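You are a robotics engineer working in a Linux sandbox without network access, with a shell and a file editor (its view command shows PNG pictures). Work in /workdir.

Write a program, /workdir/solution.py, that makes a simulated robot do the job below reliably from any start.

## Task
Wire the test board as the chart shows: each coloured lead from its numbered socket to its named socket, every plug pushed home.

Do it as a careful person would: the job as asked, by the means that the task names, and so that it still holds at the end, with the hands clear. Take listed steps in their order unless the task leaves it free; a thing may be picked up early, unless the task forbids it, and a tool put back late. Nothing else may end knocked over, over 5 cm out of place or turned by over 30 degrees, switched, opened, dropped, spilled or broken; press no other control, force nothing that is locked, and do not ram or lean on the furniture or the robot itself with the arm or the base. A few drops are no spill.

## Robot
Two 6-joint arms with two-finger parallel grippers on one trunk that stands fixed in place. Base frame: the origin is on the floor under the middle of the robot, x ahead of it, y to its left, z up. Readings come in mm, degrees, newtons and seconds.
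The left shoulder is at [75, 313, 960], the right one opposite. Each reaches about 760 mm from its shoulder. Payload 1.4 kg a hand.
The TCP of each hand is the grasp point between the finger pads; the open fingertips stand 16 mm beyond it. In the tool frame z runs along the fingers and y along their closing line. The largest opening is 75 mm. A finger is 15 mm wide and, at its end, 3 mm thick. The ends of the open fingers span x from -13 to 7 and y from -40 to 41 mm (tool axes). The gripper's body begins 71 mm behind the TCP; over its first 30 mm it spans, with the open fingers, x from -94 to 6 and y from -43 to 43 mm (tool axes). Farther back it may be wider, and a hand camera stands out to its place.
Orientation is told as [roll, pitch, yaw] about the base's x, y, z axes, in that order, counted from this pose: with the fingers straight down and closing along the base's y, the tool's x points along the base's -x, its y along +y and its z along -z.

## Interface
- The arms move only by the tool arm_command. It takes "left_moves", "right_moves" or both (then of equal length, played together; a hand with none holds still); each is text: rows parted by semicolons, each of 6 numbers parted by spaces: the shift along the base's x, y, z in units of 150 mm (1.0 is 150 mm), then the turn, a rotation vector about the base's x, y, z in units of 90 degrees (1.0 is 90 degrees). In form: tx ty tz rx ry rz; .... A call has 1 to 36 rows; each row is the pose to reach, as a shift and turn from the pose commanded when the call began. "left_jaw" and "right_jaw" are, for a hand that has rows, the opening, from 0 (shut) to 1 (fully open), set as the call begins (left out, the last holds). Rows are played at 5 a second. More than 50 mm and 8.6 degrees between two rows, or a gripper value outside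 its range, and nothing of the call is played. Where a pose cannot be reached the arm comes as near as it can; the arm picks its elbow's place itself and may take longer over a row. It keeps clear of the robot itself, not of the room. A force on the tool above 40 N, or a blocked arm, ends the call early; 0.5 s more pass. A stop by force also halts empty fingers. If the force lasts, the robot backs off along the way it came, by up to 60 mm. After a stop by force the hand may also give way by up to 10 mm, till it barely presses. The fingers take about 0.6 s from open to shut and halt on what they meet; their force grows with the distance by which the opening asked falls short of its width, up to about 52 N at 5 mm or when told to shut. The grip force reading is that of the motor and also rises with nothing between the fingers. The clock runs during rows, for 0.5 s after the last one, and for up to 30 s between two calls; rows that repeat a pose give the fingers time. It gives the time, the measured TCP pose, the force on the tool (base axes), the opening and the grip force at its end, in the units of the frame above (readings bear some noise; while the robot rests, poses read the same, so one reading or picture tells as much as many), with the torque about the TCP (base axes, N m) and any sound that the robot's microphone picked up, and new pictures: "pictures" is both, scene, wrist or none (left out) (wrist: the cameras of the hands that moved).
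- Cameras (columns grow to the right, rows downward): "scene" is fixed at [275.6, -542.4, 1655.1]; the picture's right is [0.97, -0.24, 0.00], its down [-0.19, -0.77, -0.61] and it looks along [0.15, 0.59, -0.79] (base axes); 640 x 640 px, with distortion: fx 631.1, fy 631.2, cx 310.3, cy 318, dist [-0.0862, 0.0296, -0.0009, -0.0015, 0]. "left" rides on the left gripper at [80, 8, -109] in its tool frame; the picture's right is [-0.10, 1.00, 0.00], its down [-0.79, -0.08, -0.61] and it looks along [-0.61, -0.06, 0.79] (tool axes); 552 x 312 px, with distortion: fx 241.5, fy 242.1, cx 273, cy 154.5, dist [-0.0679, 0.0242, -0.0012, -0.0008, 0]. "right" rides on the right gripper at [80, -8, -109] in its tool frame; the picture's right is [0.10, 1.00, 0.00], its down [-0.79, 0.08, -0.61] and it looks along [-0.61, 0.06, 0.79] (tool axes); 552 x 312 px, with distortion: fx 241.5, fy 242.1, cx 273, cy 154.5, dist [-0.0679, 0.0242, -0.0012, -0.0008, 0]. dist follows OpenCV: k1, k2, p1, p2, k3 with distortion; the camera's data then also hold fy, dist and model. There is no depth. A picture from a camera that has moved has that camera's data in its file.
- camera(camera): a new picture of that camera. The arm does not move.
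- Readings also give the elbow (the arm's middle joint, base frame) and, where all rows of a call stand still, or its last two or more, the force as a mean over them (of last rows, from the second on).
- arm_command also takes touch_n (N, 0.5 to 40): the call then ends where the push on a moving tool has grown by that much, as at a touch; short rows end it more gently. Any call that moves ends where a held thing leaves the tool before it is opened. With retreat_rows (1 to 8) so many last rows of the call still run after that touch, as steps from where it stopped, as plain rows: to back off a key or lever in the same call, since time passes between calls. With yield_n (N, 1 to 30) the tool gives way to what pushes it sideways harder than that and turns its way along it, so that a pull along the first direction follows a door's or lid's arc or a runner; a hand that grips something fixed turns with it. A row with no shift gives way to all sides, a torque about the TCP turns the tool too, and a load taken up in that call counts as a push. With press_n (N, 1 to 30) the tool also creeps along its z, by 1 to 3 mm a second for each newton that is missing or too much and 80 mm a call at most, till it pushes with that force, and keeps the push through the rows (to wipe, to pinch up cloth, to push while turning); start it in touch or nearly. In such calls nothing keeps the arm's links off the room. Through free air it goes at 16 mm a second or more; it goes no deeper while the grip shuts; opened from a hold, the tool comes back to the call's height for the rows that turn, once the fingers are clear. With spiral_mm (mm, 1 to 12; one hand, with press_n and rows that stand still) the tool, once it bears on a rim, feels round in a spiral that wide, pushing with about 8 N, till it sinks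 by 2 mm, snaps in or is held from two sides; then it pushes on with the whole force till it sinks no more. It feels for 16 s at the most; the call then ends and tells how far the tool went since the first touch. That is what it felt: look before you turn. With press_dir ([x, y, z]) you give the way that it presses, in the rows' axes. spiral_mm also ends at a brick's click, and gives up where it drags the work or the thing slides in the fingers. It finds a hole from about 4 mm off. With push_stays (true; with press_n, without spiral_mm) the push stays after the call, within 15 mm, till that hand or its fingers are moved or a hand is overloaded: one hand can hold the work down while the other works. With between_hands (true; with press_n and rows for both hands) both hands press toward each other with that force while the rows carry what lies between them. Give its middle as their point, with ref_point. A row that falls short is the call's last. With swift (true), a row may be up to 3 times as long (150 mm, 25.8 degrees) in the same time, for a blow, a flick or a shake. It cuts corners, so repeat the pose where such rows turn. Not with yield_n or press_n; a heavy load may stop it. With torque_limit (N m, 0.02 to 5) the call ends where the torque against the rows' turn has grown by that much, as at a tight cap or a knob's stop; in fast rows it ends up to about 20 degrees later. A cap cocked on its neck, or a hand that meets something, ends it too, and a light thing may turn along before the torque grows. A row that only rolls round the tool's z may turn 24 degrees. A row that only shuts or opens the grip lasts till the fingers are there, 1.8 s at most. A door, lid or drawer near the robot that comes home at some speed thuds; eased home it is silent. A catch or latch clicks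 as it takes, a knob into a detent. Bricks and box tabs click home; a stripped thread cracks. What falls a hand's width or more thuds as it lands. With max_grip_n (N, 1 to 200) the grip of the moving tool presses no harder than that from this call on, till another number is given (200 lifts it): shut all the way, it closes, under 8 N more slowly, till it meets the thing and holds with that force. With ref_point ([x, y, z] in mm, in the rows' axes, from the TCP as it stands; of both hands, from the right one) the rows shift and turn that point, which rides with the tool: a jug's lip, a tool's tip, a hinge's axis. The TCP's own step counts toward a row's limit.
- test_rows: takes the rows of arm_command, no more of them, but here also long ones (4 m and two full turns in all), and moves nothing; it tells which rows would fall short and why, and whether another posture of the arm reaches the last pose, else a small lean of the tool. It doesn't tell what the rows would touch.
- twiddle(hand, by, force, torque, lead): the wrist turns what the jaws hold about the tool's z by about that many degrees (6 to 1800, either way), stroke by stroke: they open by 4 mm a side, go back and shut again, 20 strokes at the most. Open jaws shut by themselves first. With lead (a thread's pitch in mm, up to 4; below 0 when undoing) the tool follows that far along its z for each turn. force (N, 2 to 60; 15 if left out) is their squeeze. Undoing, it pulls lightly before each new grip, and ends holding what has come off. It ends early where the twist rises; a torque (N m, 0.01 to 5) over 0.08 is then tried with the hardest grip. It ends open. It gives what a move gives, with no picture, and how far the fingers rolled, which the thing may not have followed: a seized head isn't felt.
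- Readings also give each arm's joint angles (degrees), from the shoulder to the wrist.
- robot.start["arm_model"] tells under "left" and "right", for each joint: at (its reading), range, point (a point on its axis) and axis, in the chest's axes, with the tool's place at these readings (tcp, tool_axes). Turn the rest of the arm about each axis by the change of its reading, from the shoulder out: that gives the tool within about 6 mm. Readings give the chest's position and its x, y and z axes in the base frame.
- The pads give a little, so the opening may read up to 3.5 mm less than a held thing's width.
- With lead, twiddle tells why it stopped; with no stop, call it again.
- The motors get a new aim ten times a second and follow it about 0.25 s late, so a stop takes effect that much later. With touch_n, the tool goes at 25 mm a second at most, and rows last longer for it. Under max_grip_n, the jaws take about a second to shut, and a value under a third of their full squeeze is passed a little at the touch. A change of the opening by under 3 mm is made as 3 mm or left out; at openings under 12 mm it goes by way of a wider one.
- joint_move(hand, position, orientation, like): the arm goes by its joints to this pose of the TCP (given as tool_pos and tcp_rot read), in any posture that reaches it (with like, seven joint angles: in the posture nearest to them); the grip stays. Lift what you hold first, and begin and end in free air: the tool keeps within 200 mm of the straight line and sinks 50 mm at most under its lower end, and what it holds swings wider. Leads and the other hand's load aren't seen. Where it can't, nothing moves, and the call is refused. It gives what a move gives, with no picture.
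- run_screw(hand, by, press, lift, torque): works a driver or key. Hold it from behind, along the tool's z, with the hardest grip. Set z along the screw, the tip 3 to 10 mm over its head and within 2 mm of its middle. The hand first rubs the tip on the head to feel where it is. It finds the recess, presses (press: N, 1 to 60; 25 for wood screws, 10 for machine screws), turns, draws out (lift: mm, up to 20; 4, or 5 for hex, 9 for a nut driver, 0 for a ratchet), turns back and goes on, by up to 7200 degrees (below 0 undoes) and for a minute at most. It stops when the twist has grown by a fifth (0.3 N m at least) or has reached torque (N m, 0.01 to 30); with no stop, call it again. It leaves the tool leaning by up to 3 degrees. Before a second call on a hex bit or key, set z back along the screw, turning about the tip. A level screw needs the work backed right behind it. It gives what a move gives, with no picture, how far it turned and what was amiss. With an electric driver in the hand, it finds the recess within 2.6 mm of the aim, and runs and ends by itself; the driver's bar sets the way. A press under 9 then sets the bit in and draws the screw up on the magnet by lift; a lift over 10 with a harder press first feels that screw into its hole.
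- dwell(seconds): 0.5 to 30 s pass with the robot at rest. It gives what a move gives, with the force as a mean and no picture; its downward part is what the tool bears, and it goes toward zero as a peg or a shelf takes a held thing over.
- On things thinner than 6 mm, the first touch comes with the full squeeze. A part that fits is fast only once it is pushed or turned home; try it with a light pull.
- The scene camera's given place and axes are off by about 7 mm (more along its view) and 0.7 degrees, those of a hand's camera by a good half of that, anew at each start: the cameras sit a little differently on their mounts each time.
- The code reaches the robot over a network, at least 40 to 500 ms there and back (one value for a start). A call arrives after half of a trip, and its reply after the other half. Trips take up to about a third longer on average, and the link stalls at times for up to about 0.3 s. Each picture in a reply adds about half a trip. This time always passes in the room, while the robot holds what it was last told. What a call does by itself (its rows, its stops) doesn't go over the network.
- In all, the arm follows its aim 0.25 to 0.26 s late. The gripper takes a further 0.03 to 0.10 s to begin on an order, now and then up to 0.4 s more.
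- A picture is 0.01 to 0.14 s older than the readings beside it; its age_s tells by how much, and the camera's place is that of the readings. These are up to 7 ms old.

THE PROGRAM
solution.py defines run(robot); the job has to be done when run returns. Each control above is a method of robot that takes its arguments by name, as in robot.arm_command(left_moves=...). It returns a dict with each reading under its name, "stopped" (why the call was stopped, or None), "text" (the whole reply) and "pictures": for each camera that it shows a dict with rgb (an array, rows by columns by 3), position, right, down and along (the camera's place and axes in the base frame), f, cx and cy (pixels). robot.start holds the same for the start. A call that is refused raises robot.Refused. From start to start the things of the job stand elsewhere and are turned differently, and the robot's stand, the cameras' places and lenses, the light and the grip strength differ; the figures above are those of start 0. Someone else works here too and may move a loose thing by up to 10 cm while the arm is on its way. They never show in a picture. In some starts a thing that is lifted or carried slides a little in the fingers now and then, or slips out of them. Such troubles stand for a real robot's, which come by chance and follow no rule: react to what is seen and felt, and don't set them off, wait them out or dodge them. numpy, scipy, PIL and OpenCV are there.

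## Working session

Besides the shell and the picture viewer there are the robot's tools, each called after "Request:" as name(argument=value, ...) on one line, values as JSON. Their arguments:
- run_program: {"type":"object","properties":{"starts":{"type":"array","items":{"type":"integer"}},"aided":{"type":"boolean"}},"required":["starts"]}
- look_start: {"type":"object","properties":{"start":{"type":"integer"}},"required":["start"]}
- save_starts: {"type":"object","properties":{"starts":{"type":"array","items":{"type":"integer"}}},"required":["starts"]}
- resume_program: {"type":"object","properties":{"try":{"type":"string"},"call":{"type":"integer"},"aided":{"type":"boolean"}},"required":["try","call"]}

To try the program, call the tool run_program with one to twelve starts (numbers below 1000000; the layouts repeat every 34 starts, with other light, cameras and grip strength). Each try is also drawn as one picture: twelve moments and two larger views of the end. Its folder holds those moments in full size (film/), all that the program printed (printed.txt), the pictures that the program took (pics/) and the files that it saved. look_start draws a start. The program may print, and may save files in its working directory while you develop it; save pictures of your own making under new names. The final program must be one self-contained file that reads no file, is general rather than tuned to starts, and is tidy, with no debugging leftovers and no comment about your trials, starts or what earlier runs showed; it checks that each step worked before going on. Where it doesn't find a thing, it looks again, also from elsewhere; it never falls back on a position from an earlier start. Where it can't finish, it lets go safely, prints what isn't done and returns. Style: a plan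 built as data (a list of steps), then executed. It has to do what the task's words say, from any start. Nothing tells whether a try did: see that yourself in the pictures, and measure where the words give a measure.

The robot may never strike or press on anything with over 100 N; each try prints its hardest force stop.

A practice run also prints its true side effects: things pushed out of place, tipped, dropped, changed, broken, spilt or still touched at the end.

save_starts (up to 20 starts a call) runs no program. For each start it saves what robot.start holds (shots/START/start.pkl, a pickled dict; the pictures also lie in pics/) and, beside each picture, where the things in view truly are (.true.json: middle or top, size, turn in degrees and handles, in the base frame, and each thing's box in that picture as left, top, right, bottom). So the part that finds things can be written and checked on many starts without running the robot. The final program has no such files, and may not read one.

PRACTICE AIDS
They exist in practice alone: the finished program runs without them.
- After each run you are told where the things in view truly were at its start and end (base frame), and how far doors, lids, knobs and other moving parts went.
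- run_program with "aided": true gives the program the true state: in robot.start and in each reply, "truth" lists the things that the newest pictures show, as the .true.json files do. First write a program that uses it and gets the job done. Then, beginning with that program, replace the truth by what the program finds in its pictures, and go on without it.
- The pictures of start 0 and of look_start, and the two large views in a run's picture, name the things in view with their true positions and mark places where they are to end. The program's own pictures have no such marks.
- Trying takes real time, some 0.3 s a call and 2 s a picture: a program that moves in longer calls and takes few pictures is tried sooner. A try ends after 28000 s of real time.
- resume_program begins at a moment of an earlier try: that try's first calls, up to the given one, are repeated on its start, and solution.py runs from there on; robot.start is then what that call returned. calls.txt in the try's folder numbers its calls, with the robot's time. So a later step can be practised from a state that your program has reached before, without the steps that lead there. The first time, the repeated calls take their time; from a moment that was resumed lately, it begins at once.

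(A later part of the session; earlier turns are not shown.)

```bash
cd /workdir; cat src/e_survey.py src/f_job.py
```

```text
# ---------------------------------------------------------------- finding the board and the arms' errors

Sighting = namedtuple("Sighting", "hand read board")  # a tool reading, and the board in that camera's frame

GOOD_BOARD = 250.0
HOME = {hand: Pose(np.array([280.0, 430.0 * SIDE[hand], 1000.0]), pointing(0, 0)) for hand in HANDS}
FLEX = np.array([0.0, 0.2, 0.6, 1.0, 1.0, 0.5])


def calibrate(arms, sightings):
    """Sets the arms' errors so that all sightings agree on one level board, and gives that board."""
    doubt = np.r_[0.5, 0.5, 0.6, 4, 4, 4, 0.6, 0.8, 0.8, 0.8, 0.3, 0.3, 0.3]
    mounts = {hand: arms.arm[hand].seen_mount for hand in HANDS if arms.arm[hand].seen_mount}
    middle = [NAMED_X / 2, 0, SOCKET_Z / 2]

    def apply(x):
        for (hand, mount), y in zip(mounts.items(), x[3:].reshape(len(mounts), -1) * doubt):
            arm = arms.arm[hand]
            arm.offset, arm.flex = y[:6], FLEX * (1 + y[6])
            arm.mount = Pose(mount.p + y[7:10], rotmat(np.radians(y[10:])) @ mount.R)
        return Pose(np.array([x[0], x[1], BOARD_Z]), rz(x[2]))

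    def misfit(x):
        board, rows = apply(x), [x[3:], [x[2] / 5]]
        for hand, read, seen in sightings:
            seen = compose(compose(arms.arm[hand].true(read), arms.arm[hand].mount), seen)
            rows += [place(seen, middle) - place(board, middle), np.degrees(rotvec(seen.R @ board.R.T)) * 4]
        return np.concatenate(rows)

    start = np.r_[450.0, 50.0, 0.0, np.zeros(len(mounts) * len(doubt))]
    return apply(least_squares(misfit, least_squares(misfit, start).x, loss="soft_l1", f_scale=2.0).x)


def aimed_at(target, R, distance, lead=0.3):
    """The tool pose whose camera has the target just clear of its fingertips."""
    return Pose(target - R @ (np.array([80.0, 0.0, -109.0]) + distance * unit([-lead, 0, 1])), R)


def survey(arms):
    """Shows the board to each hand's camera from several postures; gives the board."""
    sightings, board = [], None
    arms.travel(HOME)
    for hand in HANDS:
        s, whites = SIDE[hand], []
        places = [(330, 100 * s), (300, 20 * s), (380, 180 * s)]
        if board is not None:
            places.insert(0, (np.clip(board.p[0] - 110, 270, 380), s * np.clip(s * board.p[1] + 30, -40, 200)))
        for x, y in places:
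            arms.travel(*arms.best([{hand: Pose(np.array([x, y, 1010.0]), pointing(-10 * s, tilt))}] for tilt in range(5, 45, 4)))
            view = arms.look(hand)
            seen, support = seek_board(view)
            if support > GOOD_BOARD:
                break
        else:
            raise Failed("the board was not found")
        for posture in (None, (0, 35, 240), (-45, 42, 260), (25, 15, 250), (-60, 10, 280), (0, 40, 200)):
            if posture:
                yaw, tilt, distance = posture
                arms.travel(*arms.best([{hand: aimed_at(place(board, [50, s * y, 10]), pointing(s * yaw * k, tilt + more), distance)}]
                                       for k in (1, 0.5, 0, -1) for more in (0, 10, 20) for y in (0, 40, 80, 120)))
                view = arms.look(hand)
                seen, support = fit_board(view, board, 6.0)
            if support > GOOD_BOARD:
                sightings.append(Sighting(hand, arms.read(hand), compose(inverse(view.pose), seen)))
                board = calibrate(arms, sightings)
                whites += list(label_white(view, seen))
        arms.arm[hand].white = np.median(whites, 0)
        arms.travel({hand: HOME[hand]})
    return board


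def study_chart(arms, board):
    """Looks at the chart until all its squares have been read; gives its pose and the leads that it asks for."""
    chart = Pose(place(board, [260, 0, -15]), board.R @ ry(CHART_LEAN))
    first = "left" if board.p[1] > 0 else "right"
    for hand in (first, OTHER[first]):
        for yaw, distance, lead in ((0, 520, 0.38), (0, 560, 0.34), (-15, 520, 0.38), (15, 520, 0.42), (0, 460, 0.36)):
            target, facing = place(chart, [0, 0, 160]), heading(chart.R[:, 0]) + yaw
            arms.travel(*arms.best([{hand: aimed_at(target, pointing(facing - SIDE[hand] * turn, tilt), distance - less, lead)}]
                                   for less in (0, 50, 100) for turn in (0, 10, 20, 30) for tilt in (48, 40, 56)))
            seen, squares = read_chart(arms.look(hand), board)
            if np.isfinite(squares[..., 0]).sum() > SOCKETS:
                chart = seen
            leads = leads_of(squares)
            if leads:
                arms.travel({hand: HOME[hand]})
                return chart, leads
        arms.travel({hand: HOME[hand]})
    raise Failed("the chart could not be read")


def look_down(arms, hand, target, distance):
    """A picture of a place on the table, from as steeply above as the arm can."""
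    toward = heading(target - shoulder(hand))
    arms.travel(*arms.best([{hand: aimed_at(target, pointing(toward + turn, tilt), distance)}]
                           for tilt in range(-10, 60, 5) for turn in (0, 30, -30, 90, -90)))
    return arms.look(hand)


# ---------------------------------------------------------------- holding a plug
# A hold is the plug's pose in the tool's frame. The plugging hand holds a plug by its neck, the helper by its
# front, so that one can pass it to the other. A hold by the rear only serves to pass it to the helper.

PAD_CORNERS = np.array([(5.5, 0, -15), (5.5, 0, 16), (-8, 0, 16), (-13, 0, 6), (-26.5, 0, -14.5)])
PAD = np.concatenate([np.linspace(a, b, 30) for a, b in zip(PAD_CORNERS, PAD_CORNERS[1:])])
PAD_MIDDLE = np.array([-2.5, 0.0, 11.0])
GRIP_FORCE = 30.0
WIDE_SIDE, NARROW_SIDE = (14.3, 16.3), (12.4, 14.3)  # the opening that is read
WIDTHS = {"neck": WIDE_SIDE, "rear": (12.4, 21.0), "front": (8.5, 16.3)}


def hold_by(part, slant, depth):
    """The hold with the plug's tip slanted from the fingers toward the camera, and the fingertips depth past its axis."""
    tip = ry(slant) @ UP
    R = np.c_[[0, 1, 0], np.cross(tip, [0, 1, 0]), tip]
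    past, along = PAD @ R[:, 1] * np.sign(slant), PAD @ tip
    axis = past.max() - depth
    near = np.abs(past - axis) < 3
    shoulder = along[near].min() + 5 if part == "front" else along[near].max() + 10
    return Pose(R @ [0, axis * np.sign(slant), shoulder], R)


def slant_of(hold):
    return np.degrees(np.arctan2(hold.R[0, 2], hold.R[2, 2]))


def squared(hold):
    """A hold as the shut fingers make it: the plug midway between them and flat against their pads."""
    tip = unit(hold.R[:, 2] * [1, 0, 1])
    wide = np.array([0.0, np.sign(hold.R[1, 0]), 0.0])
    return Pose(hold.p * [1, 0, 1], np.c_[wide, np.cross(tip, wide), tip])


def grasp_of(plug, hold, flip=0):
    """The tool pose that has a plug, or that plug turned by flip about its axis, in a hold."""
    return compose(Pose(plug.p, plug.R @ rz(flip)), inverse(hold))


def pad_span(hold):
    """From where to where along a held plug, counted from its shoulder, the pads cross its axis."""
    pad = place(inverse(hold), PAD)
    off = dist(pad[:, :2])
    return np.percentile(pad[off < off.min() + 3, 2], [0, 100])


def crosswise(hold):
    """Whether the fingers are on the plug's wide faces."""
    return abs(hold.R[1, 0]) < 0.7


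# ---------------------------------------------------------------- the job's state

BOARD_BOX = ((WOOD[0, 0], WOOD[0, 1], -15.0), (WOOD[1, 0], WOOD[1, 1], 55.0))
UPRIGHT = np.array([[0.0, 1.0, 0.0], [1.0, 0.0, 0.0], [0.0, 0.0, -1.0]])  # a seated plug's axes in the board's frame
CABLE_LENGTH, BEND_RADIUS = 309.0, 18.0
STRETCHED, EASED = 245.0, 215.0  # between the boots of a lead that has little slack, and some more
SHORTEST_SPAN = 170.0  # between two hands; with less, the cable winds round their fingers
CLOSE_WORK = dict(board=100, table=100, hands=100)


class Job:
    """The bench as it was found, and how far the work has got."""

    def __init__(self, arms):
        self.arms = arms
        self.board = self.chart = self.leads = None
        self.views = []  # pictures of the table
        self.grips = {}  # for each hand that holds the lead in work: by which part of a plug
        self.holds = {}  # and how
        self.lead = None  # the lead in work
        self.seated = set()  # sockets that have their plug
        self.proud = set()  # and those among them in which it isn't quite home
        self.failures = defaultdict(list)  # for each lead, the actions that have failed
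        arms.slack = self.slack

    def set_board(self, board):
        self.board = board
        self.arms.boxes["board"] = (board, *BOARD_BOX)

    def set_chart(self, chart):
        self.chart = chart
        self.arms.boxes["chart"] = (chart, *CHART_CARD)

    def board_in(self, view):
        """The board as a picture shows it, if clearly, which takes out what is left of that arm's errors."""
        seen, support = fit_board(view, self.board, 2.0)
        return seen if support > 30 else self.board

    def whim(self):
        """A chance share in the cost of an option, so that what has failed is tried in another way."""
        return self.arms.chance.uniform(0, 20) * min(len(self.failures[self.lead]), 3)

    def plug_at(self, socket):
        return compose(self.board, Pose(mouth(socket), UPRIGHT))

    def ends_in(self, lead):
        return [socket for socket in (lead.named, lead.numbered) if socket in self.seated]

    def over_board(self, point, margin=0.0):
        x, y, _ = place(inverse(self.board), point)
        return WOOD[0, 0] - margin < x < WOOD[1, 0] + margin and abs(y) < WOOD[1, 1] + margin

    def plug_of(self, hand):
        return compose(self.arms.pose(hand), self.holds[hand])

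    def boot(self, hand, pose):
        """Where the cable leaves the plug of a hand that stands at this pose."""
        return place(compose(pose, self.holds[hand]), BOOT_END * UP)

    def slack(self, poses):
        """How much of the cable is to spare with the hands at these poses, and how far a free hand is from it."""
        ends = [compose(poses[hand], hold) for hand, hold in self.holds.items()]
        ends += [self.plug_at(socket) for socket in self.ends_in(self.lead)] if ends else []
        if len(ends) < 2:
            return np.inf
        first, second = (place(end, BOOT_END * UP) for end in ends[:2])
        way = unit(second - first)
        bends = np.arccos(np.clip([-ends[0].R[:, 2] @ way, ends[1].R[:, 2] @ way], -1, 1))
        spare = CABLE_LENGTH - dist(first, second) - BEND_RADIUS * (bends - np.sin(bends)).sum()
        free = [hand for hand in HANDS if hand not in self.holds]
        if not free:
            return min(spare, dist(first, second) - SHORTEST_SPAN)
        palm = np.c_[place(poses[free[0]], PALM_BALLS[:, :3]), PALM_BALLS[:, 3]]
        return min(spare, gap(np.c_[np.linspace(first, second, 8), np.full(8, 15)], palm))

    def has_plug(self, hand, part):
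        low, high = WIDTHS[part]
        return low < self.arms.width(hand) < high

    def check_grips(self):
        for hand, part in self.grips.items():
            if not self.has_plug(hand, part):
                raise Failed(f"the plug has slipped in the {hand} hand")

    def move(self, goals, **options):
        if not self.arms.move(goals, **options):
            raise Failed("a move was stopped")
        self.check_grips()

    def travel(self, goals, step=30.0, **options):
        self.arms.travel(goals, step, **options)
        self.check_grips()

    def take(self, hand, part, plug):
        """Shuts a hand on a plug, and tells whether it has it."""
        hold = squared(compose(inverse(self.arms.pose(hand)), plug))
        width = self.arms.grip(hand, 0.0, GRIP_FORCE, 7)
        if self.has_plug(hand, part):
            on_edge = NARROW_SIDE[0] < width < NARROW_SIDE[1]
            self.grips[hand], self.holds[hand] = part, Pose(hold.p, hold.R @ rz(90 * on_edge))
        return hand in self.grips

    def let_go(self, hand, width=34.0, back=0.0):
        self.grips.pop(hand, None)
        self.holds.pop(hand, None)
        self.arms.arm[hand].hanging = np.zeros(3)
        self.arms.grip(hand, width)
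        if back:
            ways = [shifted(backed(self.arms.aim(hand), back * share), up * UP) for share in (1, 0.7, 0.4) for up in (0, 20, 40)]
            self.arms.move({hand: max(ways, key=lambda pose: min(self.arms.margin({hand: pose}, CLOSE_WORK), 10))}, step=18)

    def watch(self, hand, **doubts):
        """Looks how the plug sits in a hand, more widely if it isn't as it was; gives the picture."""
        view, tool = self.arms.look(hand), self.arms.pose(hand)
        plug = held_plug(view, tool, self.holds[hand], **doubts)
        if plug.support < 22:
            other = held_plug(view, tool, self.holds[hand], across=3.0, along=6.0, slant=20.0)
            plug = other if other.support > plug.support + 18 else plug
        if plug.support > 12:
            self.holds[hand] = Pose(plug.pose.p, plug.pose.R if crosswise(plug.pose) else squared(plug.pose).R)
        return view


def backed(pose, by):
    return shifted(pose, -by * pose.R[:, 2])


def turned(pose, angle, about):
    """A pose swung about the vertical through a point."""
    return Pose(about + rz(angle) @ (pose.p - about), rz(angle) @ pose.R)


def facing(hand, point, turn, tilt, roll=0.0):
    """A tool pose at a point, its fingers turned by turn from straight away from the shoulder, toward the other arm."""
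    return Pose(np.array(point, float), pointing(heading(point - shoulder(hand)) - SIDE[hand] * turn, tilt) @ rz(roll))


def liked(options):
    """Options that begin with their cost, the cheapest first and without it; those of endless cost are left out."""
    return [rest for cost, *rest in sorted(options, key=lambda option: option[0]) if cost < np.inf]


def strain(arms, hand, pose):
    """A cost for a pose: how near it is to the joints' limits, and how far from where the arm is."""
    room = arms.arm[hand].room(pose)
    if room < 3:
        return np.inf
    return 2 * max(25 - room, 0) + dist(joints(hand, pose)[0], joints(hand, arms.aim(hand))[0]) / 8


def reach_in(job, hand, grasp, by):
    """Goes the last of the way to a grasp, from by before it, allowing for the arm's sag."""
    arms = job.arms
    job.move({hand: shifted(grasp, arms.aim(hand).p - arms.pose(hand).p)}, step=by / 3, rest=2)
    arms.settle(hand, grasp, 1.0, 2)
```

```bash
cd /workdir; cat src/g_pick.py src/h_pass.py
```

```text
# ---------------------------------------------------------------- picking a lead off the table

BESIDE_BOARD = [(-130, 250), (20, 250), (170, 250)]
ON_BOARD = [(70, 80), (-90, 80)]
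FARTHER_OFF = [(-130, 380), (40, 380), (200, 330), (110, 140), (0, 0), (-130, 140)]


def table_view(job, hand, target, distance):
    view = look_down(job.arms, hand, np.r_[target[:2], TABLE_Z], distance)
    view.cover_box(job.chart, CHART_CARD[0], np.r_[0, CHART_CARD[1][1:]])
    return view


def scan_table(job, places):
    """Takes pictures of places beside the board's middle, on both sides."""
    job.views = []
    for hand in HANDS:
        for x, y in places:
            job.views.append(table_view(job, hand, place(job.board, [x, SIDE[hand] * y, 0]), 300))
        job.arms.travel({hand: HOME[hand]})


def nearer_hand(job, point):
    return "left" if point[1] > job.board.p[1] / 2 else "right"


def plugs_about(job, view, colour, middle, half, on_board):
    """The plugs of one colour that lie about a place: on the table, and if asked for, on the board.

    The lamps and the plugs that are in look much like them, so those places are left out.
    """
    plugs = [plug for plug in lying_plugs(view, colour, middle, half, TABLE_Z)
             if not any(job.over_board(place(plug.pose, PLUG_MIDDLE) - behind * job.board.R[:, 0], -5) for behind in (0, 35))]
    for z in (BOARD_Z, BOARD_Z + SOCKET_Z) if on_board else ():
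        for plug in lying_plugs(view, colour, middle, half, z, rough=True):
            spot = place(inverse(job.board), place(plug.pose, PLUG_MIDDLE))
            free = spot[0] < NAMED_X + 15 and all(dist(spot[:2], mouth(socket)[:2]) > 24 for socket in job.seated)
            plugs += [plug] if free and job.over_board(plug.pose.p, 20) else []
    return sorted(plugs, key=lambda plug: -plug.support)


def plugs_at(job, colour, point):
    """The poses of a lead's plugs that a new picture shows near a place."""
    hand = nearer_hand(job, point)
    job.arms.travel({OTHER[hand]: HOME[OTHER[hand]]})
    view = table_view(job, hand, point, 240)
    plugs = (plugs_about(job, view, colour, point, (150, 150), False)
             or [plug for plug in plugs_about(job, view, colour, point, (40, 40), True) if dist(plug.pose.p, point) < 25])
    return [plug.pose for plug in plugs[:2]]


def find_lying(job, colour):
    """The plugs of a lead, as they lie now; looks all over the table and the board if they aren't where they were."""
    middle = place(job.board, [30, 0, 0])
    for places in (None, BESIDE_BOARD + ON_BOARD, FARTHER_OFF):
        if places:
            scan_table(job, places)
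        seen = [plug for view in job.views for plug in plugs_about(job, view, colour, middle, (330, 480), places)]
        for plug in sorted(seen, key=lambda plug: -plug.support)[:3 if places else 2]:
            plugs = plugs_at(job, colour, plug.pose.p)
            if plugs:
                return plugs
    raise Failed("it was not found")


def level(plug):
    """A lying plug's pose made exactly flat, its y up."""
    tip = unit(plug.R[:, 2] * [1, 1, 0])
    return plug_at(place(plug, PLUG_MIDDLE), tip, np.cross(UP, tip))


def table_grasp(plug, part, slant, skew):
    """The tool pose that takes a lying plug, with the fingers turned by skew from square to it."""
    grasp = grasp_of(level(plug), hold_by(part, slant, 4.5), 180 * (slant > 0))
    return turned(grasp, skew, place(grasp, PAD_MIDDLE))


def leeway(job, plug):
    """How much nearer than usual the fingers come to things at a lying plug."""
    return dict(table=20, board=70 if job.over_board(plug.p, 25) else 20)


def plan_pick(job, hand, plugs, part):
    """Which plug to take and how, or None; a hold by the front needs fingers that are nearly square to the plug."""
    exact = part == "front"
    slants = (-65, -75, -60, -85, 90, 100, 110, 80) + (() if exact else (-55, -50, -44, 120, 130, 136))
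    skews = (0, 6, -6, 12, -12) if exact else (0, 12, -12, 24, -24, 35, -35, 42, -42)
    costs = [2 * k + 30 * job.over_board(plug.p, 25) + job.whim() for k, plug in enumerate(plugs)]
    ways = liked((cost + 3 * slants.index(slant) + abs(skew) + job.whim() / 3, plug, slant, skew)
                 for cost, plug in zip(costs, plugs) for slant in slants for skew in skews)
    most, choice = 0.0, None
    for way in ways:
        grasp = table_grasp(way[0], part, *way[1:])
        room = min(job.arms.margin({hand: pose}, leeway(job, way[0])) for pose in (grasp, above(grasp)))
        if room > most:
            most, choice = room, way
        if most > 16:
            break
    return choice


def above(grasp):
    return shifted(backed(grasp, 35), 20 * UP)


def grip_lying(job, hand, colour, part, plug, slant, skew):
    """Takes a plug where it lies."""
    arms = job.arms
    arms.grip(hand, 30.0 + abs(skew) / 3, rows=1)
    arms.travel({hand: above(table_grasp(plug, part, slant, skew))}, **leeway(job, plug))
    for doubt in (10, 2):
        closer = plug_near(arms.look(hand), plug, colour, doubt, 5.0 * job.over_board(plug.p, 5))
        if not closer:
            raise Failed("it is not where it was seen")
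        plug = closer.pose
        grasp = table_grasp(plug, part, slant, skew)
        if doubt > 2:
            job.move({hand: shifted(grasp, 18 * UP)}, step=20, rest=3)
    arms.settle(hand, shifted(grasp, 18 * UP), 1.0, 1)
    reach_in(job, hand, grasp, 18)
    if not job.take(hand, part, turned(plug, skew, place(grasp, PAD_MIDDLE))):
        raise Failed("its plug was missed")


def rake(job, hand, plug):
    """Draws a plug that is too far off toward the board's side with the fingertips; gives about where it ends."""
    arms, middle = job.arms, place(plug, PLUG_MIDDLE) * [1, 1, 0] + (TABLE_Z + 3) * UP
    way = unit((place(job.board, [0, SIDE[hand] * 290, 0]) - middle) * [1, 1, 0])

    def stroke(R):
        corners = np.array([(x, y, 16) for x in (5.5, -8) for y in (-8, 8)]) @ R.T
        lowest = corners[corners[:, 2] < corners[:, 2].min() + 2].mean(0)
        return [{hand: Pose(middle - lowest + by * way + up * UP, R)} for by, up in ((-26, 35), (-26, 0), (80, 0), (90, 45))]

    arms.grip(hand, 13.0)
    stops = arms.best((stroke(facing(hand, middle, turn, tilt, roll).R) for roll in sorted(range(-100, 101, 20), key=abs)
                       for tilt in range(40, 71, 5) for turn in (0, 15)), enough=12, table=10, board=10)
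    arms.travel(stops[0])
    arms.settle(hand, stops[0][hand], 1.0, 2)
    sag = arms.aim(hand).p - arms.pose(hand).p
    for stop in stops[1:]:
        job.move({hand: shifted(stop[hand], sag)}, step=10)
    return middle + 80 * way


def bring_nearer(job, hand, colour, plugs):
    """Moves a plug to where the hand can take it squarely; gives about where it ends."""
    arms, way = job.arms, plan_pick(job, hand, plugs, "rear")
    if not way:
        return rake(job, hand, min(plugs, key=lambda plug: dist(plug.p, shoulder(hand))))
    grip_lying(job, hand, colour, "rear", *way)
    start, plug = arms.aim(hand), job.plug_of(hand)
    options = []
    for x, y, turn in itertools.product((-20, 20, -60), (260, 300), range(-60, 61, 15)):
        laid = Pose(place(job.board, [x, SIDE[hand] * y, -8]), rz(turn) @ plug.R)
        options.append((abs(turn) + strain(arms, hand, table_grasp(laid, "front", -65, 0)), grasp_of(laid, job.holds[hand])))
    goal = arms.best(([{hand: pose}] for pose, in liked(options)), enough=16, table=20, board=15)[0][hand]
    job.move({hand: shifted(start, 40 * UP)}, step=15)
    job.travel({hand: shifted(goal, 40 * UP)}, step=20, board=30)
    job.move({hand: shifted(goal, 2 * UP)}, step=12, rest=1)
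    job.let_go(hand, back=50)
    return goal.p


def hoist(job, hand):
    """Lifts a plug; if all its lead is free, straight up, and shakes off any other that has caught on it."""
    arms, start = job.arms, job.arms.aim(hand)
    job.move({hand: shifted(start, 60 * UP)}, step=12)
    if job.ends_in(job.lead):
        return
    for z, nearest in ((1000.0, 260.0), (1260.0, 380.0)):
        tops = [start.p + share * (shoulder(hand) - start.p) for share in (0, 0.1, 0.2, -0.2, 0.3, -0.4)]
        tops = [np.array([max(x, nearest), y, z]) for x, y, _ in tops]
        job.travel(*arms.best([{hand: pose}] for top in tops for pose in easy_on_cable(job, hand, top, -UP)[:3]), step=25, board=30)
    strokes = [(0, 0, 25), (0, 0, -22)] * 3 + [(0, 20, 20), (0, -20, -18)] * 2 + [(0, 0, 0)] * 3
    arms.play({hand: [shifted(arms.aim(hand), stroke) for stroke in strokes]}, swift=True)
    job.check_grips()
    arms.arm[hand].hanging = -LEAD_LENGTH * UP


def pick_up(job, step):
    """Takes a lead by one plug: the helper by its front, or the plugging hand as it can."""
    lead, plugging = step.lead, step.hand
    plugs = find_lying(job, lead.colour)
    parts = {plugging: "rear", OTHER[plugging]: "front"}
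    for _ in range(4):
        near = plugging if job.over_board(plugs[0].p, 25) else nearer_hand(job, plugs[0].p)
        for hand in (near, OTHER[near]):
            way = plan_pick(job, hand, plugs, parts[hand])
            if way:
                job.arms.travel({OTHER[hand]: HOME[OTHER[hand]]})
                grip_lying(job, hand, lead.colour, parts[hand], *way)
                return hoist(job, hand)
        laid = bring_nearer(job, nearer_hand(job, plugs[0].p), lead.colour, plugs)
        plugs = plugs_at(job, lead.colour, laid) or find_lying(job, lead.colour)
    raise Failed("it could not be brought within reach")


def put_down(job, hand):
    """Lays what a hand holds of a lead out on the table, or on the board if its other end is plugged in."""
    arms, s, anchors = job.arms, SIDE[hand], job.ends_in(job.lead)
    job.grips.pop(hand, None)
    if anchors:
        stops = [(place(job.board, [-90, mouth(anchors[0])[1] + s * 40, 60]), (1, 0, 1))]
    else:
        x, y = max(job.board.p[0] - 90, 310), job.board.p[1]
        stops = [((x + 170, y + s * 400, 1160), -UP), ((x + 130, y + s * 360, 950), (1, s, -2)), ((x, y + s * 260, 790), (2, s, 0))]
    for count, (stop, way) in enumerate(stops):
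        arms.arm[hand].hanging = -LEAD_LENGTH * UP * (count == 0 and not anchors)
        arms.travel(*arms.best(([{hand: pose}] for pose in easy_on_cable(job, hand, np.array(stop), way)), enough=12), step=25)
    job.let_go(hand, back=60)


# ---------------------------------------------------------------- passing a plug from hand to hand

LEAD_LENGTH = 365.0  # from the fingers to the plug that hangs from them
STAGE = np.array([420.0, 0.0, 1320.0])  # where a lead is hung from: between the arms, high over the board
LEAST_CROSS_SLANT = 90
SHARPEST_BEND = 125  # a cable that bends further comes back between plug and finger
SIDELONG = np.array([90, 75, 102, 60])  # rolls of the plugging hand that let a cable fall over its inner finger


def bend(hold, pose, way):
    """How far the cable has to bend, from a hand at this pose, to run a given way."""
    return np.degrees(np.arccos(np.clip(-pose.R @ hold.R[:, 2] @ unit(way), -1, 1)))


def easy_on_cable(job, hand, point, way, rolls=range(-120, 121, 30)):
    """Poses of a hand at a point, first the easy ones in which its cable leaves the given way."""
    poses = [facing(hand, point, *angles) for angles in itertools.product(range(-60, 61, 20), (20, 40, 60, 80, 95, 110), rolls)]
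    return [pose for pose, in liked((strain(job.arms, hand, pose) + bend(job.holds[hand], pose, way) / 2, pose) for pose in poses)]


def meeting_points(job, taker):
    """Places for the hands to meet at, each with the way that the cable runs from there.

    They are high enough for a lead to hang free, or over its seated end, with little slack.
    """
    anchors = job.ends_in(job.lead)
    if not anchors:
        return [(STAGE - [x, 0, z], -UP) for z in (60, 100, 140) for x in (0, 40, -40)]
    boot = place(job.plug_at(anchors[0]), BOOT_END * UP)
    ways = unit([(x, y, -1) for x in (0, 0.25, 0.5, 0.75) for y in np.arange(-1, 1.1, 0.25)])
    points = [(boot - STRETCHED * way, way) for way in ways]
    return sorted(points, key=lambda point: dist(point[0][:2], [440, 20 * SIDE[taker]]) + 1.5 * dist(point[0][:2], boot[:2]))[:20]


def meeting(job, taker, wanted, rolls):
    """Poses of both hands in which the taker has the giver's plug in the wanted hold, and doesn't pinch its cable."""
    arms, giver = job.arms, OTHER[taker]
    given = job.holds[giver]
    flips = [flip for flip in (0, 180) if (given.R @ rz(flip))[2, :2] @ wanted.R[2, :2] < 0.15]
    options = []
    for rank, (point, way) in enumerate(meeting_points(job, taker)):
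        for angles in itertools.product(range(-30, 91, 12), range(0, 121, 12), rolls):
            grasp = facing(taker, point, *angles)
            sag, (ahead, aside, _) = bend(wanted, grasp, way), way @ grasp.R
            pinch = 50 * (ahead > 0.05 and abs(aside) > 0.75)
            cost = 3 * rank + sag / 2 + pinch + job.whim() / 2 + strain(arms, taker, grasp) if sag < SHARPEST_BEND else np.inf
            holds = [grasp_of(compose(grasp, wanted), given, flip) for flip in flips if cost < np.inf]
            options += [(cost + strain(arms, giver, hold), hold, grasp) for hold in holds]
        if sum(option[0] < 110 for option in options) > 30:
            break
    return arms.best(([{giver: hold, taker: backed(grasp, by)} for by in (0, 70)] for hold, grasp in liked(options)),
                     at_least=14, hands=30)[0]


def hand_over(job, taker, part, wanted, rolls):
    """One hand takes the plug that the other holds, which then lets go."""
    arms, giver = job.arms, OTHER[taker]
    job.watch(giver, across=1.5, along=3.0, slant=8.0)
    across, (rear, front) = crosswise(job.holds[giver]) != crosswise(wanted), pad_span(job.holds[giver])
    opening, away = 26.0 if across else 30.0, 1 if part == "neck" else -1
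    wanted = backed(wanted, -np.clip(-rear - 5 + 2 * across, 0, 5) if part == "neck" else np.clip(front + 10, 0, 3))
    arms.grip(taker, opening, rows=1)
    if job.ends_in(job.lead):
        job.travel({taker: HOME[taker]}, rest=0)
    poses = meeting(job, taker, wanted, rolls)
    if job.ends_in(job.lead):
        job.travel({giver: poses[giver]}, step=25, rest=0)
    job.travel({giver: poses[giver], taker: backed(poses[taker], 70)}, step=25)
    job.watch(giver, slant=4.0)
    for more in (0.0, 1.5, 3.0):
        plug = job.plug_of(giver)
        flip = min((0, 180), key=lambda flip: angle_of(grasp_of(plug, wanted, flip).R @ poses[taker].R.T))
        for doubt, depth, by in ((14, 4.0, 25), (3, 2.0, 0)):
            seen = plug_near(arms.look(taker), plug, job.lead.colour, doubt, depth, 2.0)
            if not seen:
                raise Failed("the plug was not seen in the other hand")
            plug = seen.pose
            grasp = grasp_of(backed(plug, away * more), wanted, flip)
            if by:
                job.move({taker: backed(grasp, by)}, step=20, rest=3)
        reach_in(job, taker, grasp, 25)
        if job.take(taker, part, plug):
            hanging = arms.arm[giver].hanging
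            job.let_go(giver, opening, back=70)
            arms.arm[taker].hanging = hanging
            return job.check_grips()
        job.let_go(taker, opening, back=60)
    raise Failed("the plug could not be handed over")


def give_to_helper(job, step):
    wanted = hold_by("front", 95, 6)
    hand_over(job, OTHER[step.hand], "front", Pose(wanted.p, wanted.R @ rz(90 * crosswise(job.holds[step.hand]))), range(-105, 106, 15))


def take_from_helper(job, step):
    rolls = range(-105, 106, 15) if job.ends_in(step.lead) else SIDE[step.hand] * np.arange(0, 106, 15)
    hand_over(job, step.hand, "neck", step.hold, rolls)
    if job.ends_in(step.lead):
        job.travel({OTHER[step.hand]: HOME[OTHER[step.hand]]})


# ---------------------------------------------------------------- catching the hanging end

def hang_lead(job, hand, swing):
    """The plugging hand holds its lead up, swung round by about this much; gives where the other plug should hang."""
    arms = job.arms
    arms.arm[hand].hanging = -LEAD_LENGTH * UP
    poses = easy_on_cable(job, hand, STAGE + [0, 20 * SIDE[hand], 0], -UP, SIDE[hand] * SIDELONG)
    if swing:
        poses.sort(key=lambda pose: angle_of(pose.R @ (rz(swing) @ arms.aim(hand).R).T))
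    job.travel(*arms.best(([{hand: pose}] for pose in poses), hands=200), step=25)
    return place(job.plug_of(hand), (BOOT_END - BEND_RADIUS) * UP) - (CABLE_LENGTH + 5) * UP


def face_hanging(job, hand, middle, turns, back):
    """Turns a hand's camera on a place in the air, from one of several sides; gives the turn that it took."""
    poses = [(turn, facing(hand, middle, turn, tilt)) for tilt in (75, 85, 60) for turn in turns]
    poses = [(turn, Pose(pose.p - pose.R @ [-0.2 * back, 0, back], pose.R)) for turn, pose in poses]
    goal = job.arms.best([{hand: pose}] for _, pose in poses)[0]
    job.travel(goal)
    return next(turn for turn, pose in poses if pose is goal[hand])


def still_plug(job, hand, middle, half):
    """Watches a hanging plug until it has stopped swinging; gives the last picture and the plug, or None for it."""
    sights = []
    for count in range(14):
        view = job.arms.look(hand)
        plug = hanging_plug(view, job.lead.colour, middle, half)
        if not plug:
            break
        sights.append(unit(place(plug.pose, PLUG_MIDDLE) - view.pose.p))
        if count % 2 == 0:
            time.sleep(job.arms.chance.uniform(0, 0.4))
        elif dist(*sights[-2:]) * dist(plug.pose.p, view.pose.p) < 1.2:
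            break
        else:
            job.arms.wait(5.0)
    return view, plug


def find_hanging(job, hand, middle):
    """Finds the hanging plug from two sides."""
    job.arms.grip(hand, OPEN, rows=1)
    for turns, higher, back in (((-30, 45), 15, 100), ((45, -30), 30, 130), ((5, 25), 110, 130)):
        first_turn = face_hanging(job, hand, middle + higher * UP, turns, back)
        view, first = still_plug(job, hand, middle + higher * UP, (0.7 * back, 0.45 * back))
        if first:
            near = place(first.pose, PLUG_MIDDLE)
            face_hanging(job, hand, near, [turn for turn in (10, 20, 0, 45, -30) if abs(turn - first_turn) > 28], 55)
            views = [view, job.arms.look(hand)]
            second = hanging_plug(views[1], job.lead.colour, near, (20, 25))
            if second:
                return plug_from(views, [first.pose, second.pose])
    raise Failed("the hanging plug was not found")


def hanging_grasp(job, hand, plug):
    """The tool pose that takes a hanging plug by its front. Across its narrow side, the fingers must not point down it."""
    grasps = [(abs(slant - 100) / 2 + flip % 180 / 5, grasp_of(plug, hold_by("front", slant, 8), flip))
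              for flip in range(0, 360, 90) for slant in range(LEAST_CROSS_SLANT if flip % 180 else 76, 121, 7)]
    grasps = liked((cost + strain(job.arms, hand, grasp), grasp) for cost, grasp in grasps)
    return job.arms.best(([{hand: backed(grasp, by)} for by in (0, 60)] for grasp, in grasps), hands=100)[0][hand]


def catch(job, step):
    """The helper takes the plug that hangs from the plugging hand, which turns the lead if that doesn't work."""
    arms, holder, hand = job.arms, step.hand, OTHER[step.hand]
    for swing in SIDE[holder] * np.array([0, 50, 45, -130, 45]):
        plug = find_hanging(job, hand, hang_lead(job, holder, swing))
        arms.arm[holder].hanging = place(plug, PLUG_MIDDLE) - arms.pose(holder).p
        try:
            grasp = hanging_grasp(job, hand, plug)
        except Failed:
            job.let_go(hand, OPEN, back=50)
            continue
        arms.grip(hand, 40.0, rows=1)
        job.travel({hand: backed(grasp, 60)}, hands=25)
        job.move({hand: backed(grasp, 28)}, step=20, rest=3)
        closer = plug_near(arms.look(hand), plug, step.lead.colour, 6, 1.0)
        if closer:
            reach_in(job, hand, compose(compose(closer.pose, inverse(plug)), grasp), 28)
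            if job.take(hand, "front", closer.pose) and arms.width(hand) > NARROW_SIDE[0] and (
                    not crosswise(job.holds[hand]) or slant_of(job.holds[hand]) > LEAST_CROSS_SLANT - 6):
                arms.arm[holder].hanging = np.zeros(3)
                return
        job.let_go(hand, 40.0, back=100)
    raise Failed("the hanging plug could not be taken")
```

```bash
cd /workdir; cat src/i_plug.py src/j_plan.py
```

```text
# ---------------------------------------------------------------- plugging in

TIP_LENGTH = TIP_END[2]
SLANTS = (35, 40, 30, 45, 25, 50, 20)
HOVER = 40.0  # the tip's height over its socket at which the camera is above all cables

Touch = namedtuple("Touch", "tip hole")  # in the board's frame, by the arm's readings


def pressing(hand, pose, force):
    """The aim that makes the soft joints put this force on the fingertips without giving way."""
    q = joints(hand, pose)[0]
    tool, axes, places = forward(hand, q)
    torque = (axes * np.cross(place(tool, [-6, 0, 12]) - places, force)).sum(1) / 1000
    return forward(hand, q + np.degrees(torque / JOINT_STIFFNESS))[0]


def tool_for(board, tip, hold):
    """The tool pose that has the held plug upright, the end of its tip at this point of the board."""
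    return grasp_of(compose(board, Pose(tip + TIP_LENGTH * UP, UPRIGHT)), hold, 180 * (hold.R[1, 0] < 0))


def neck_hold(job, hand, socket):
    """The hold in which a hand has most ease at a socket, and the room that it has there."""
    options = []
    for slant in SLANTS:
        hold = hold_by("neck", slant, 8)
        high, low = (tool_for(job.board, mouth(socket) + z * UP, hold) for z in (45, -TIP_LENGTH))
        rooms = [job.arms.margin({hand: pose}, CLOSE_WORK) for pose in (high, low, backed(low, 40))]
        options.append((hold, min(CLEAR, 4 * job.arms.arm[hand].room(pressing(hand, low, -25 * UP)), *rooms)))
    return max(options, key=lambda option: option[1])


def carry(job, hand, poses):
    """Takes the plugging hand to the first of its poses.

    A helper that holds the lead's other end swings round from below the hand to its inner side, and keeps the cable
    stretched all the way: a slack one would fall over the hand.
    """
    arms, helper = job.arms, OTHER[hand]

    def pair(pose, way, R, span=STRETCHED):
        boot = job.boot(hand, pose) + span * unit(way)
        return {hand: pose, helper: Pose(boot - job.boot(helper, Pose(np.zeros(3), R)), R)}

    if helper not in job.grips:
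        return job.travel({hand: poses[0]}, step=25, board=30)
    first = job.boot(helper, arms.aim(helper)) - job.boot(hand, arms.aim(hand))
    job.move({helper: shifted(arms.aim(helper), -unit(first) * np.clip(dist(first) - STRETCHED, 0, 40))}, step=20)
    ways = [unit([x, SIDE[helper], z]) for z in (0.35, 0.55, 0.8) for x in (0.1, -0.15, -0.4)]
    ends = (pair(poses[0], way, other.R, EASED)[helper] for way in ways
            for other in easy_on_cable(job, helper, poses[0].p + (EASED + 30) * way, -way)[:8])
    goals = arms.best(([{hand: pose, helper: end} for pose in poses] for end in ends),
                      enough=min(CLEAR, 4 * arms.arm[hand].room(*poses)) - 1, board=30)[0]
    starts, last = {name: arms.aim(name) for name in HANDS}, job.boot(helper, goals[helper]) - job.boot(hand, poses[0])
    for part in (0.25, 0.5, 0.75):
        halfway = ([between(name, starts[name], goals[name], part, by_joints) for name in (hand, helper)] for by_joints in (False, True))
        stop = max((pair(shifted(pose, up * UP), (1 - part) * unit(first) + part * unit(last), other.R)
                    for pose, other in halfway for up in (0, 50)), key=lambda stop: min(arms.margin(stop), CLEAR))
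        if arms.margin(stop) > 10:
            job.travel(stop, step=25, rest=0)
    job.travel(goals, step=25, board=30)


def tip_on(job, hand, board):
    """Where the arm's readings put the end of the held plug's tip, in the board's frame."""
    return place(inverse(board), place(job.plug_of(hand), TIP_LENGTH * UP))


def lower(job, hand, board, point, height):
    """Lowers the tip on a point of the board, from a height on, until it bears on the socket or sticks in it.

    It always comes the same way, so that the joints' friction puts it off by the same amount. Gives the height
    that it took, and the last aim at which it hardly pressed.
    """
    def at(z):
        return tool_for(board, point + z * UP, job.holds[hand])

    arms = job.arms
    job.move({hand: shifted(arms.aim(hand), (at(15).p - arms.aim(hand).p) * UP)}, step=12)
    job.move({hand: at(15)}, step=12)
    job.move({hand: at(height)}, step=3, rest=1)
    free, push = min(arms.force(hand)[2], 3.0), 0.0
    while push < 6 and height > -18:
        if push < 3:
            light = at(height)
        height -= 1.2 if push < 3 else 0.7
        job.move({hand: at(height)}, rest=1)
        push = arms.force(hand)[2] - free
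    return height, light


def footing(job, hand, view, tool):
    """Where on the board a tip stood that bore on a socket. The picture gives the line of sight, the touch the rest."""
    frame, seen = inverse(job.board_in(view)), held_plug(view, tool, job.holds[hand], along=0.8)
    plug = compose(tool, seen.pose if seen.support > 30 else job.holds[hand])
    eye, tip = place(frame, [view.pose.p, place(plug, TIP_LENGTH * UP)])
    return eye + (tip - eye) * (SOCKET_Z - eye[2]) / (tip[2] - eye[2])


def likeliest(touches):
    """Where to try next: near to where the pictures put the opening, but not where the tip has already stood."""
    shifts = np.arange(-7, 7.1, 0.25)
    places = np.median([touch.hole for touch in touches], 0) + shifts[:, None] * [1, 0, 0]
    tried = sum(np.exp(-dist((places - touch.tip) * [0.7, 0.35, 0]) ** 2) for touch in touches)
    return places[(np.abs(shifts + 0.3) + 5 * tried).argmin()]


def push_home(job, hand, start, sunk):
    """Pushes a plug on from an aim, the harder the deeper it has sunk, and wiggles it where it sticks.

    Gives how far it sank, or None once it has snapped home.
    """
    arms, deeper, force = job.arms, 1.0, 7.0
    top, about = arms.pose(hand).p[2] + sunk, job.plug_of(hand).p

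    def aim(twist=0.0):
        return pressing(hand, turned(shifted(start, -deeper * UP), twist, about), -force * UP)

    while deeper < 20:
        job.move({hand: aim()}, step=20, rest=2)
        felt, sunk = arms.force(hand), top - arms.pose(hand).p[2]
        stuck = felt[2] > np.clip(10 + 2 * sunk, 14, 27)
        if "snap" not in arms.readings["text"] and felt[2] > 17 and not stuck:
            arms.play({hand: [aim(twist) for twist in (3, 3, -3, -3, 0, 0)]})
        if "snap" in arms.readings["text"]:
            force -= max(arms.force(hand)[2] - 6, 0)
            job.move({hand: aim()}, step=20, rest=1)
            return None
        if stuck:
            break
        sideways = np.clip(felt @ job.board.R[:, 0], -6, 6)
        deeper, force = deeper + 1.6 + 0.2 * sideways, force + 2.4 - 0.3 * sideways
    job.move({hand: start}, step=20)
    return sunk


def brush(job, hand, board, point):
    """Sweeps any cable off a socket with the plug's tip, through a point just above it."""
    for way in np.array([(-13, 0, 0), (0, 14, 0)]):
        for stop in (point - way + 12 * UP, point - way, point + way, point + way + 12 * UP):
            job.move({hand: tool_for(board, stop, job.holds[hand])}, step=8)


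def plug_in(job, step):
    """Sets the tip down on its socket and pushes; where the plug doesn't go in, a picture tells how far it was off."""
    hand, socket = step.hand, step.socket
    arms, hole, board = job.arms, mouth(socket), None
    carry(job, hand, [tool_for(job.board, hole + z * UP, job.holds[hand]) for z in (HOVER, -TIP_LENGTH)])
    arms.grip(hand, 0.0)
    touches, point = [], hole - [1.5, 0, 0]
    for tries in (5, 4, 4):
        view, height = job.watch(hand, across=1.0, along=3.0, slant=3.0), 0.0
        board = board or job.board_in(view)
        for anchor in job.ends_in(step.lead):
            if gapes(view, job.board_in(view), anchor):
                job.seated.discard(anchor)
                raise Failed("its first plug has come out again")
        for _ in range(tries):
            height, light = lower(job, hand, board, point, height + 5)
            tip, sight = tip_on(job, hand, board), (arms.look(hand), arms.pose(hand))
            top = np.median([touch.tip for touch in touches] or [tip], 0)[2]
            sunk = push_home(job, hand, light, max(top - tip[2], 0))
            if sunk is None:
                job.seated.add(socket)
                return job.let_go(hand, 28.0, back=80)
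            if sunk > 7:
                break
            touches.append(Touch(tip, tip + np.clip(hole - footing(job, hand, *sight), -7, 7)))
            point = hole + np.clip(point + likeliest(touches) - tip - hole, -13, 13) * [1, 1, 0]
        else:
            brush(job, hand, board, point + (height + 6) * UP)
        job.move({hand: shifted(arms.aim(hand), 20 * UP)}, step=8)
        job.move({hand: tool_for(board, hole + HOVER * UP, job.holds[hand])}, step=12, rest=2)
    raise Failed("its plug did not go home")


# ---------------------------------------------------------------- plugs that are in

PROUD = 1.5  # a plug that shows higher than this over its home is pressed again


def gapes(view, board, socket):
    """Whether a picture shows a socket empty: its dark opening with a light rim all round."""
    opening = [(0, y, 0) for y in (-3, 0, 3)]
    rim = [(x, y, 0) for x in (-8, 8) for y in (-4, 0, 4)] + [(0, y, 0) for y in (-9, 9)]
    pixels = view.pixels(place(board, mouth(socket) + np.array(opening + rim)))
    shifts = np.array(list(itertools.product((-1.5, 0, 1.5), np.arange(-1.5, 1.6, 0.5))))
    light = view.sample(pixels + shifts[:, None]).mean(-1) + 5
    contrast = (np.sort(light[:, 3:])[:, 1] / light[:, :3].max(1)).max()
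    return view.shows(pixels).all() and contrast > (2.2 if socket.named else 1.6)


def seen_in(view, board, colour, socket):
    """The plug that a picture shows in a socket, and how far it stands above home; None if it shows none."""
    plug = plug_near(view, compose(board, Pose(mouth(socket), UPRIGHT)), colour, 3.0, 0.5, 2.0)
    return plug and (plug.pose, place(inverse(board), plug.pose.p)[2] - SOCKET_Z)


def heights_seen(job):
    """Looks at every plug that has snapped home, from more sides where in doubt.

    Gives for each socket how far each picture showed its plug above home; endlessly far where it showed none.
    """
    arms = job.arms
    colours = {socket: lead.colour for lead in job.leads for socket in job.ends_in(lead)}
    heights = {socket: [] for socket in colours}
    for yaw, tilt in ((0, 25), (0, 10), (-30, 20), (30, 20), (-15, 35)):
        for hand in HANDS:
            doubtful = [socket for socket, seen in heights.items() if len(seen) < 3 and not (seen and max(seen) < PROUD)]
            near = [mouth(socket) for socket in doubtful if mouth(socket)[1] * SIDE[hand] > 0]
            if not near:
                continue
            target = place(job.board, np.mean(near, 0))
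            arms.travel(*arms.best([{hand: aimed_at(target, pointing(yaw + turn, tilt + more), 250, 0.45)}]
                                   for turn in (0, -15, 15, -30, 30) for more in (0, 10, 20)))
            view = arms.look(hand)
            board = job.board_in(view)
            for socket in doubtful:
                seen = (None, np.inf) if gapes(view, board, socket) else seen_in(view, board, colours[socket], socket)
                heights[socket] += [seen[1]] if seen else []
            arms.travel({hand: HOME[hand]})
    return heights


def inspect(job):
    """Notes which plugs have come out again, and which stand proud of their sockets; tells whether all are home."""
    heights = {socket: np.median(seen) for socket, seen in heights_seen(job).items() if seen}
    job.proud = {socket for socket, height in heights.items() if PROUD < height < np.inf}
    job.seated -= {socket for socket, height in heights.items() if height == np.inf}
    return all(height <= PROUD for height in heights.values())


def grip_seated(job, lead, hand, socket):
    arms, plug, hold = job.arms, job.plug_at(socket), neck_hold(job, hand, socket)[0]
    arms.grip(hand, 28.0, rows=1)
    grasp = grasp_of(plug, hold)
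    arms.travel({hand: shifted(backed(grasp, 40), 50 * UP)}, board=30)
    job.move({hand: backed(grasp, 40)}, step=20, rest=3)
    view = arms.look(hand)
    board = job.board_in(view)
    if gapes(view, board, socket):
        job.seated.discard(socket)
        raise Failed("its plug is no longer in its socket")
    seen = seen_in(view, board, lead.colour, socket)
    plug = seen[0] if seen else compose(board, Pose(mouth(socket), UPRIGHT))
    reach_in(job, hand, grasp_of(plug, hold), 40)
    if not job.take(hand, "neck", plug):
        raise Failed("its plug was missed")


def press_again(job, step):
    """Presses a plug that stands proud of its socket."""
    job.proud.discard(step.socket)
    grip_seated(job, step.lead, step.hand, step.socket)
    job.arms.grip(step.hand, 0.0)
    start = job.arms.aim(step.hand)
    for deeper, force in ((1, 6), (2, 11), (3, 15), (2, 5)):
        job.move({step.hand: pressing(step.hand, shifted(start, -deeper * UP), -force * UP)}, step=20, rest=2)
    job.let_go(step.hand, 28.0, back=80)
    job.travel({step.hand: HOME[step.hand]})


def pull_out(job, step):
    """Takes a lead that is in at one end only out again, to begin anew with it."""
    arms, lead, hand, socket = job.arms, step.lead, step.hand, job.ends_in(step.lead)[0]
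    arms.travel({OTHER[hand]: HOME[OTHER[hand]]})
    grip_seated(job, lead, hand, socket)
    start = arms.pose(hand)
    for higher, force in zip(np.arange(2, 22, 2), np.arange(3, 33, 3)):
        job.move({hand: pressing(hand, shifted(start, higher * UP), force * UP)}, step=15, rest=2)
        if "pop" in arms.readings["text"]:
            break
    job.seated.discard(socket)
    job.move({hand: shifted(start, 30 * UP)}, step=20)
    hoist(job, hand)


# ---------------------------------------------------------------- the plan

# A step is due when so many ends of its lead are plugged in, and the hands hold it by just these parts.
# Its hand is the plugging hand, which is to bring a plug to the socket in that hold.
Step = namedtuple("Step", "action lead hand socket hold ends grips")

FAILURES_PER_LEAD = 9


def plugging_hand(job, lead):
    """The hand that reaches a lead's sockets better."""
    def cost(hand):
        sockets = (lead.named, lead.numbered)
        return sum(abs(job.plug_at(socket).p[1] - shoulder(hand)[1]) - 20 * neck_hold(job, hand, socket)[1] for socket in sockets)

    return min(HANDS, key=cost)


def hindrance(order):
    """How much the leads that are in stand in the way of each named socket when its turn comes."""
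    total = 0.0
    for count, lead in enumerate(order):
        places = [(other.numbered.index - lead.named.index, other.named.index - lead.named.index) for other in order[:count]]
        total += sum(2 * (near == 0) + (near * far < 0) for near, far in places) ** 2
        total += 0.001 * count * abs(2 * lead.named.index + 1 - SOCKETS)
    return total


def make_plan(job):
    """The steps for all leads; the last five of each undo mishaps."""
    plan = []
    for lead in min(itertools.permutations(job.leads), key=hindrance):
        hand = plugging_hand(job, lead)
        helper = OTHER[hand]
        first, second = ((lead, hand, socket, neck_hold(job, hand, socket)[0]) for socket in (lead.named, lead.numbered))
        plan += [Step(pick_up, *first, 0, {}),
                 Step(give_to_helper, *first, 0, {hand: "rear"}),
                 Step(take_from_helper, *first, 0, {helper: "front"}),
                 Step(catch, *first, 0, {hand: "neck"}),
                 Step(plug_in, *first, 0, {hand: "neck", helper: "front"}),
                 Step(take_from_helper, *second, 1, {helper: "front"}),
                 Step(plug_in, *second, 1, {hand: "neck"}),
                 Step(give_to_helper, *second, 1, {hand: "rear"}),
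                 Step(pick_up, *second, 1, {}),
                 Step(pull_out, *first, 1, {}),
                 Step(press_again, *first, 2, {}),
                 Step(press_again, *second, 2, {})]
    return plan


def is_due(job, step):
    failed = job.failures[step.lead]
    if len(failed) >= FAILURES_PER_LEAD or step.ends == 1 and step.action is pick_up and failed[-2:] == [pick_up] * 2:
        return False
    return ((step.ends, step.grips) == (len(job.ends_in(step.lead)), job.grips) and (step.lead == job.lead or not job.grips)
            and (step.ends < 2 or step.socket in job.proud))


def regroup(job, first, let_all_go):
    """After a failure: frees the hands that have no good hold, and lifts a lead that is still held clear of the board."""
    arms = job.arms
    job.grips = {hand: part.replace("neck", "rear") for hand, part in job.grips.items()}
    if len(job.grips) == 2:
        job.grips = {hand: part for hand, part in job.grips.items() if job.has_plug(hand, part)}
    if len(job.grips) == 2:
        with suppress(Failed):
            job.travel(*arms.best([{hand: shifted(arms.aim(hand), [-x, 0, max(z - arms.aim(first).p[2], 0)]) for hand in HANDS}]
                                  for z in (1160, 1080, 1000) for x in (0, 60, 120)), step=25)
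        job.let_go(first)
    for hand in (first, OTHER[first]):
        if hand in job.grips and not let_all_go and job.has_plug(hand, job.grips[hand]):
            continue
        if hand in job.grips and arms.width(hand) > 1.5 and len(job.ends_in(job.lead)) < 2:
            withdraw(job, OTHER[hand])
            with suppress(Failed):
                put_down(job, hand)
        job.let_go(hand)
    for hand in sorted(HANDS, key=lambda hand: hand in job.grips):
        if hand not in job.grips:
            withdraw(job, hand)
        elif not job.ends_in(job.lead) and arms.aim(hand).p[2] < 1150:
            with suppress(Failed):
                hoist(job, hand)


def withdraw(job, hand):
    """Takes an empty hand home, first back out of any tight place."""
    arms = job.arms
    for _ in range(4):
        here = arms.aim(hand)
        if arms.margin({hand: here}) > 15:
            break
        ways = [shifted(backed(here, back), up * UP) for back, up in ((40, 0), (30, 25), (0, 40), (15, -30))]
        arms.move({hand: max(ways, key=lambda pose: arms.margin({hand: pose}))}, step=15)
    with suppress(Failed):
        arms.travel({hand: HOME[hand]})


def execute(job, plan):
    """Runs whichever step is due first, until none is."""
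    while True:
        step = next((step for step in plan if is_due(job, step)), None)
        if step is None and not job.grips:
            return
        if step is None:
            regroup(job, "left", True)
            continue
        job.lead = step.lead
        try:
            step.action(job, step)
        except Failed as reason:
            print(f"{step.lead.colour} lead: {reason}")
            failed = job.failures[step.lead]
            failed.append(step.action)
            regroup(job, step.hand, failed[-3:] == [step.action] * 3)


def wire(job):
    job.set_board(survey(job.arms))
    chart, job.leads = study_chart(job.arms, job.board)
    job.set_chart(chart)
    scan_table(job, BESIDE_BOARD)
    plan = make_plan(job)
    for _ in range(3):
        execute(job, plan)
        if inspect(job):
            return


def run(robot):
    job = Job(Arms(robot))
    try:
        wire(job)
    except Failed as reason:
        print(f"stopped: {reason}")
    with suppress(Failed):
        regroup(job, "left", True)
    missing = [lead.colour for lead in job.leads if not {lead.named, lead.numbered} <= job.seated - job.proud] if job.leads else COLOURS
    print(f"not done: the leads in {', '.join(missing)}" if missing else "all leads are plugged in")
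```

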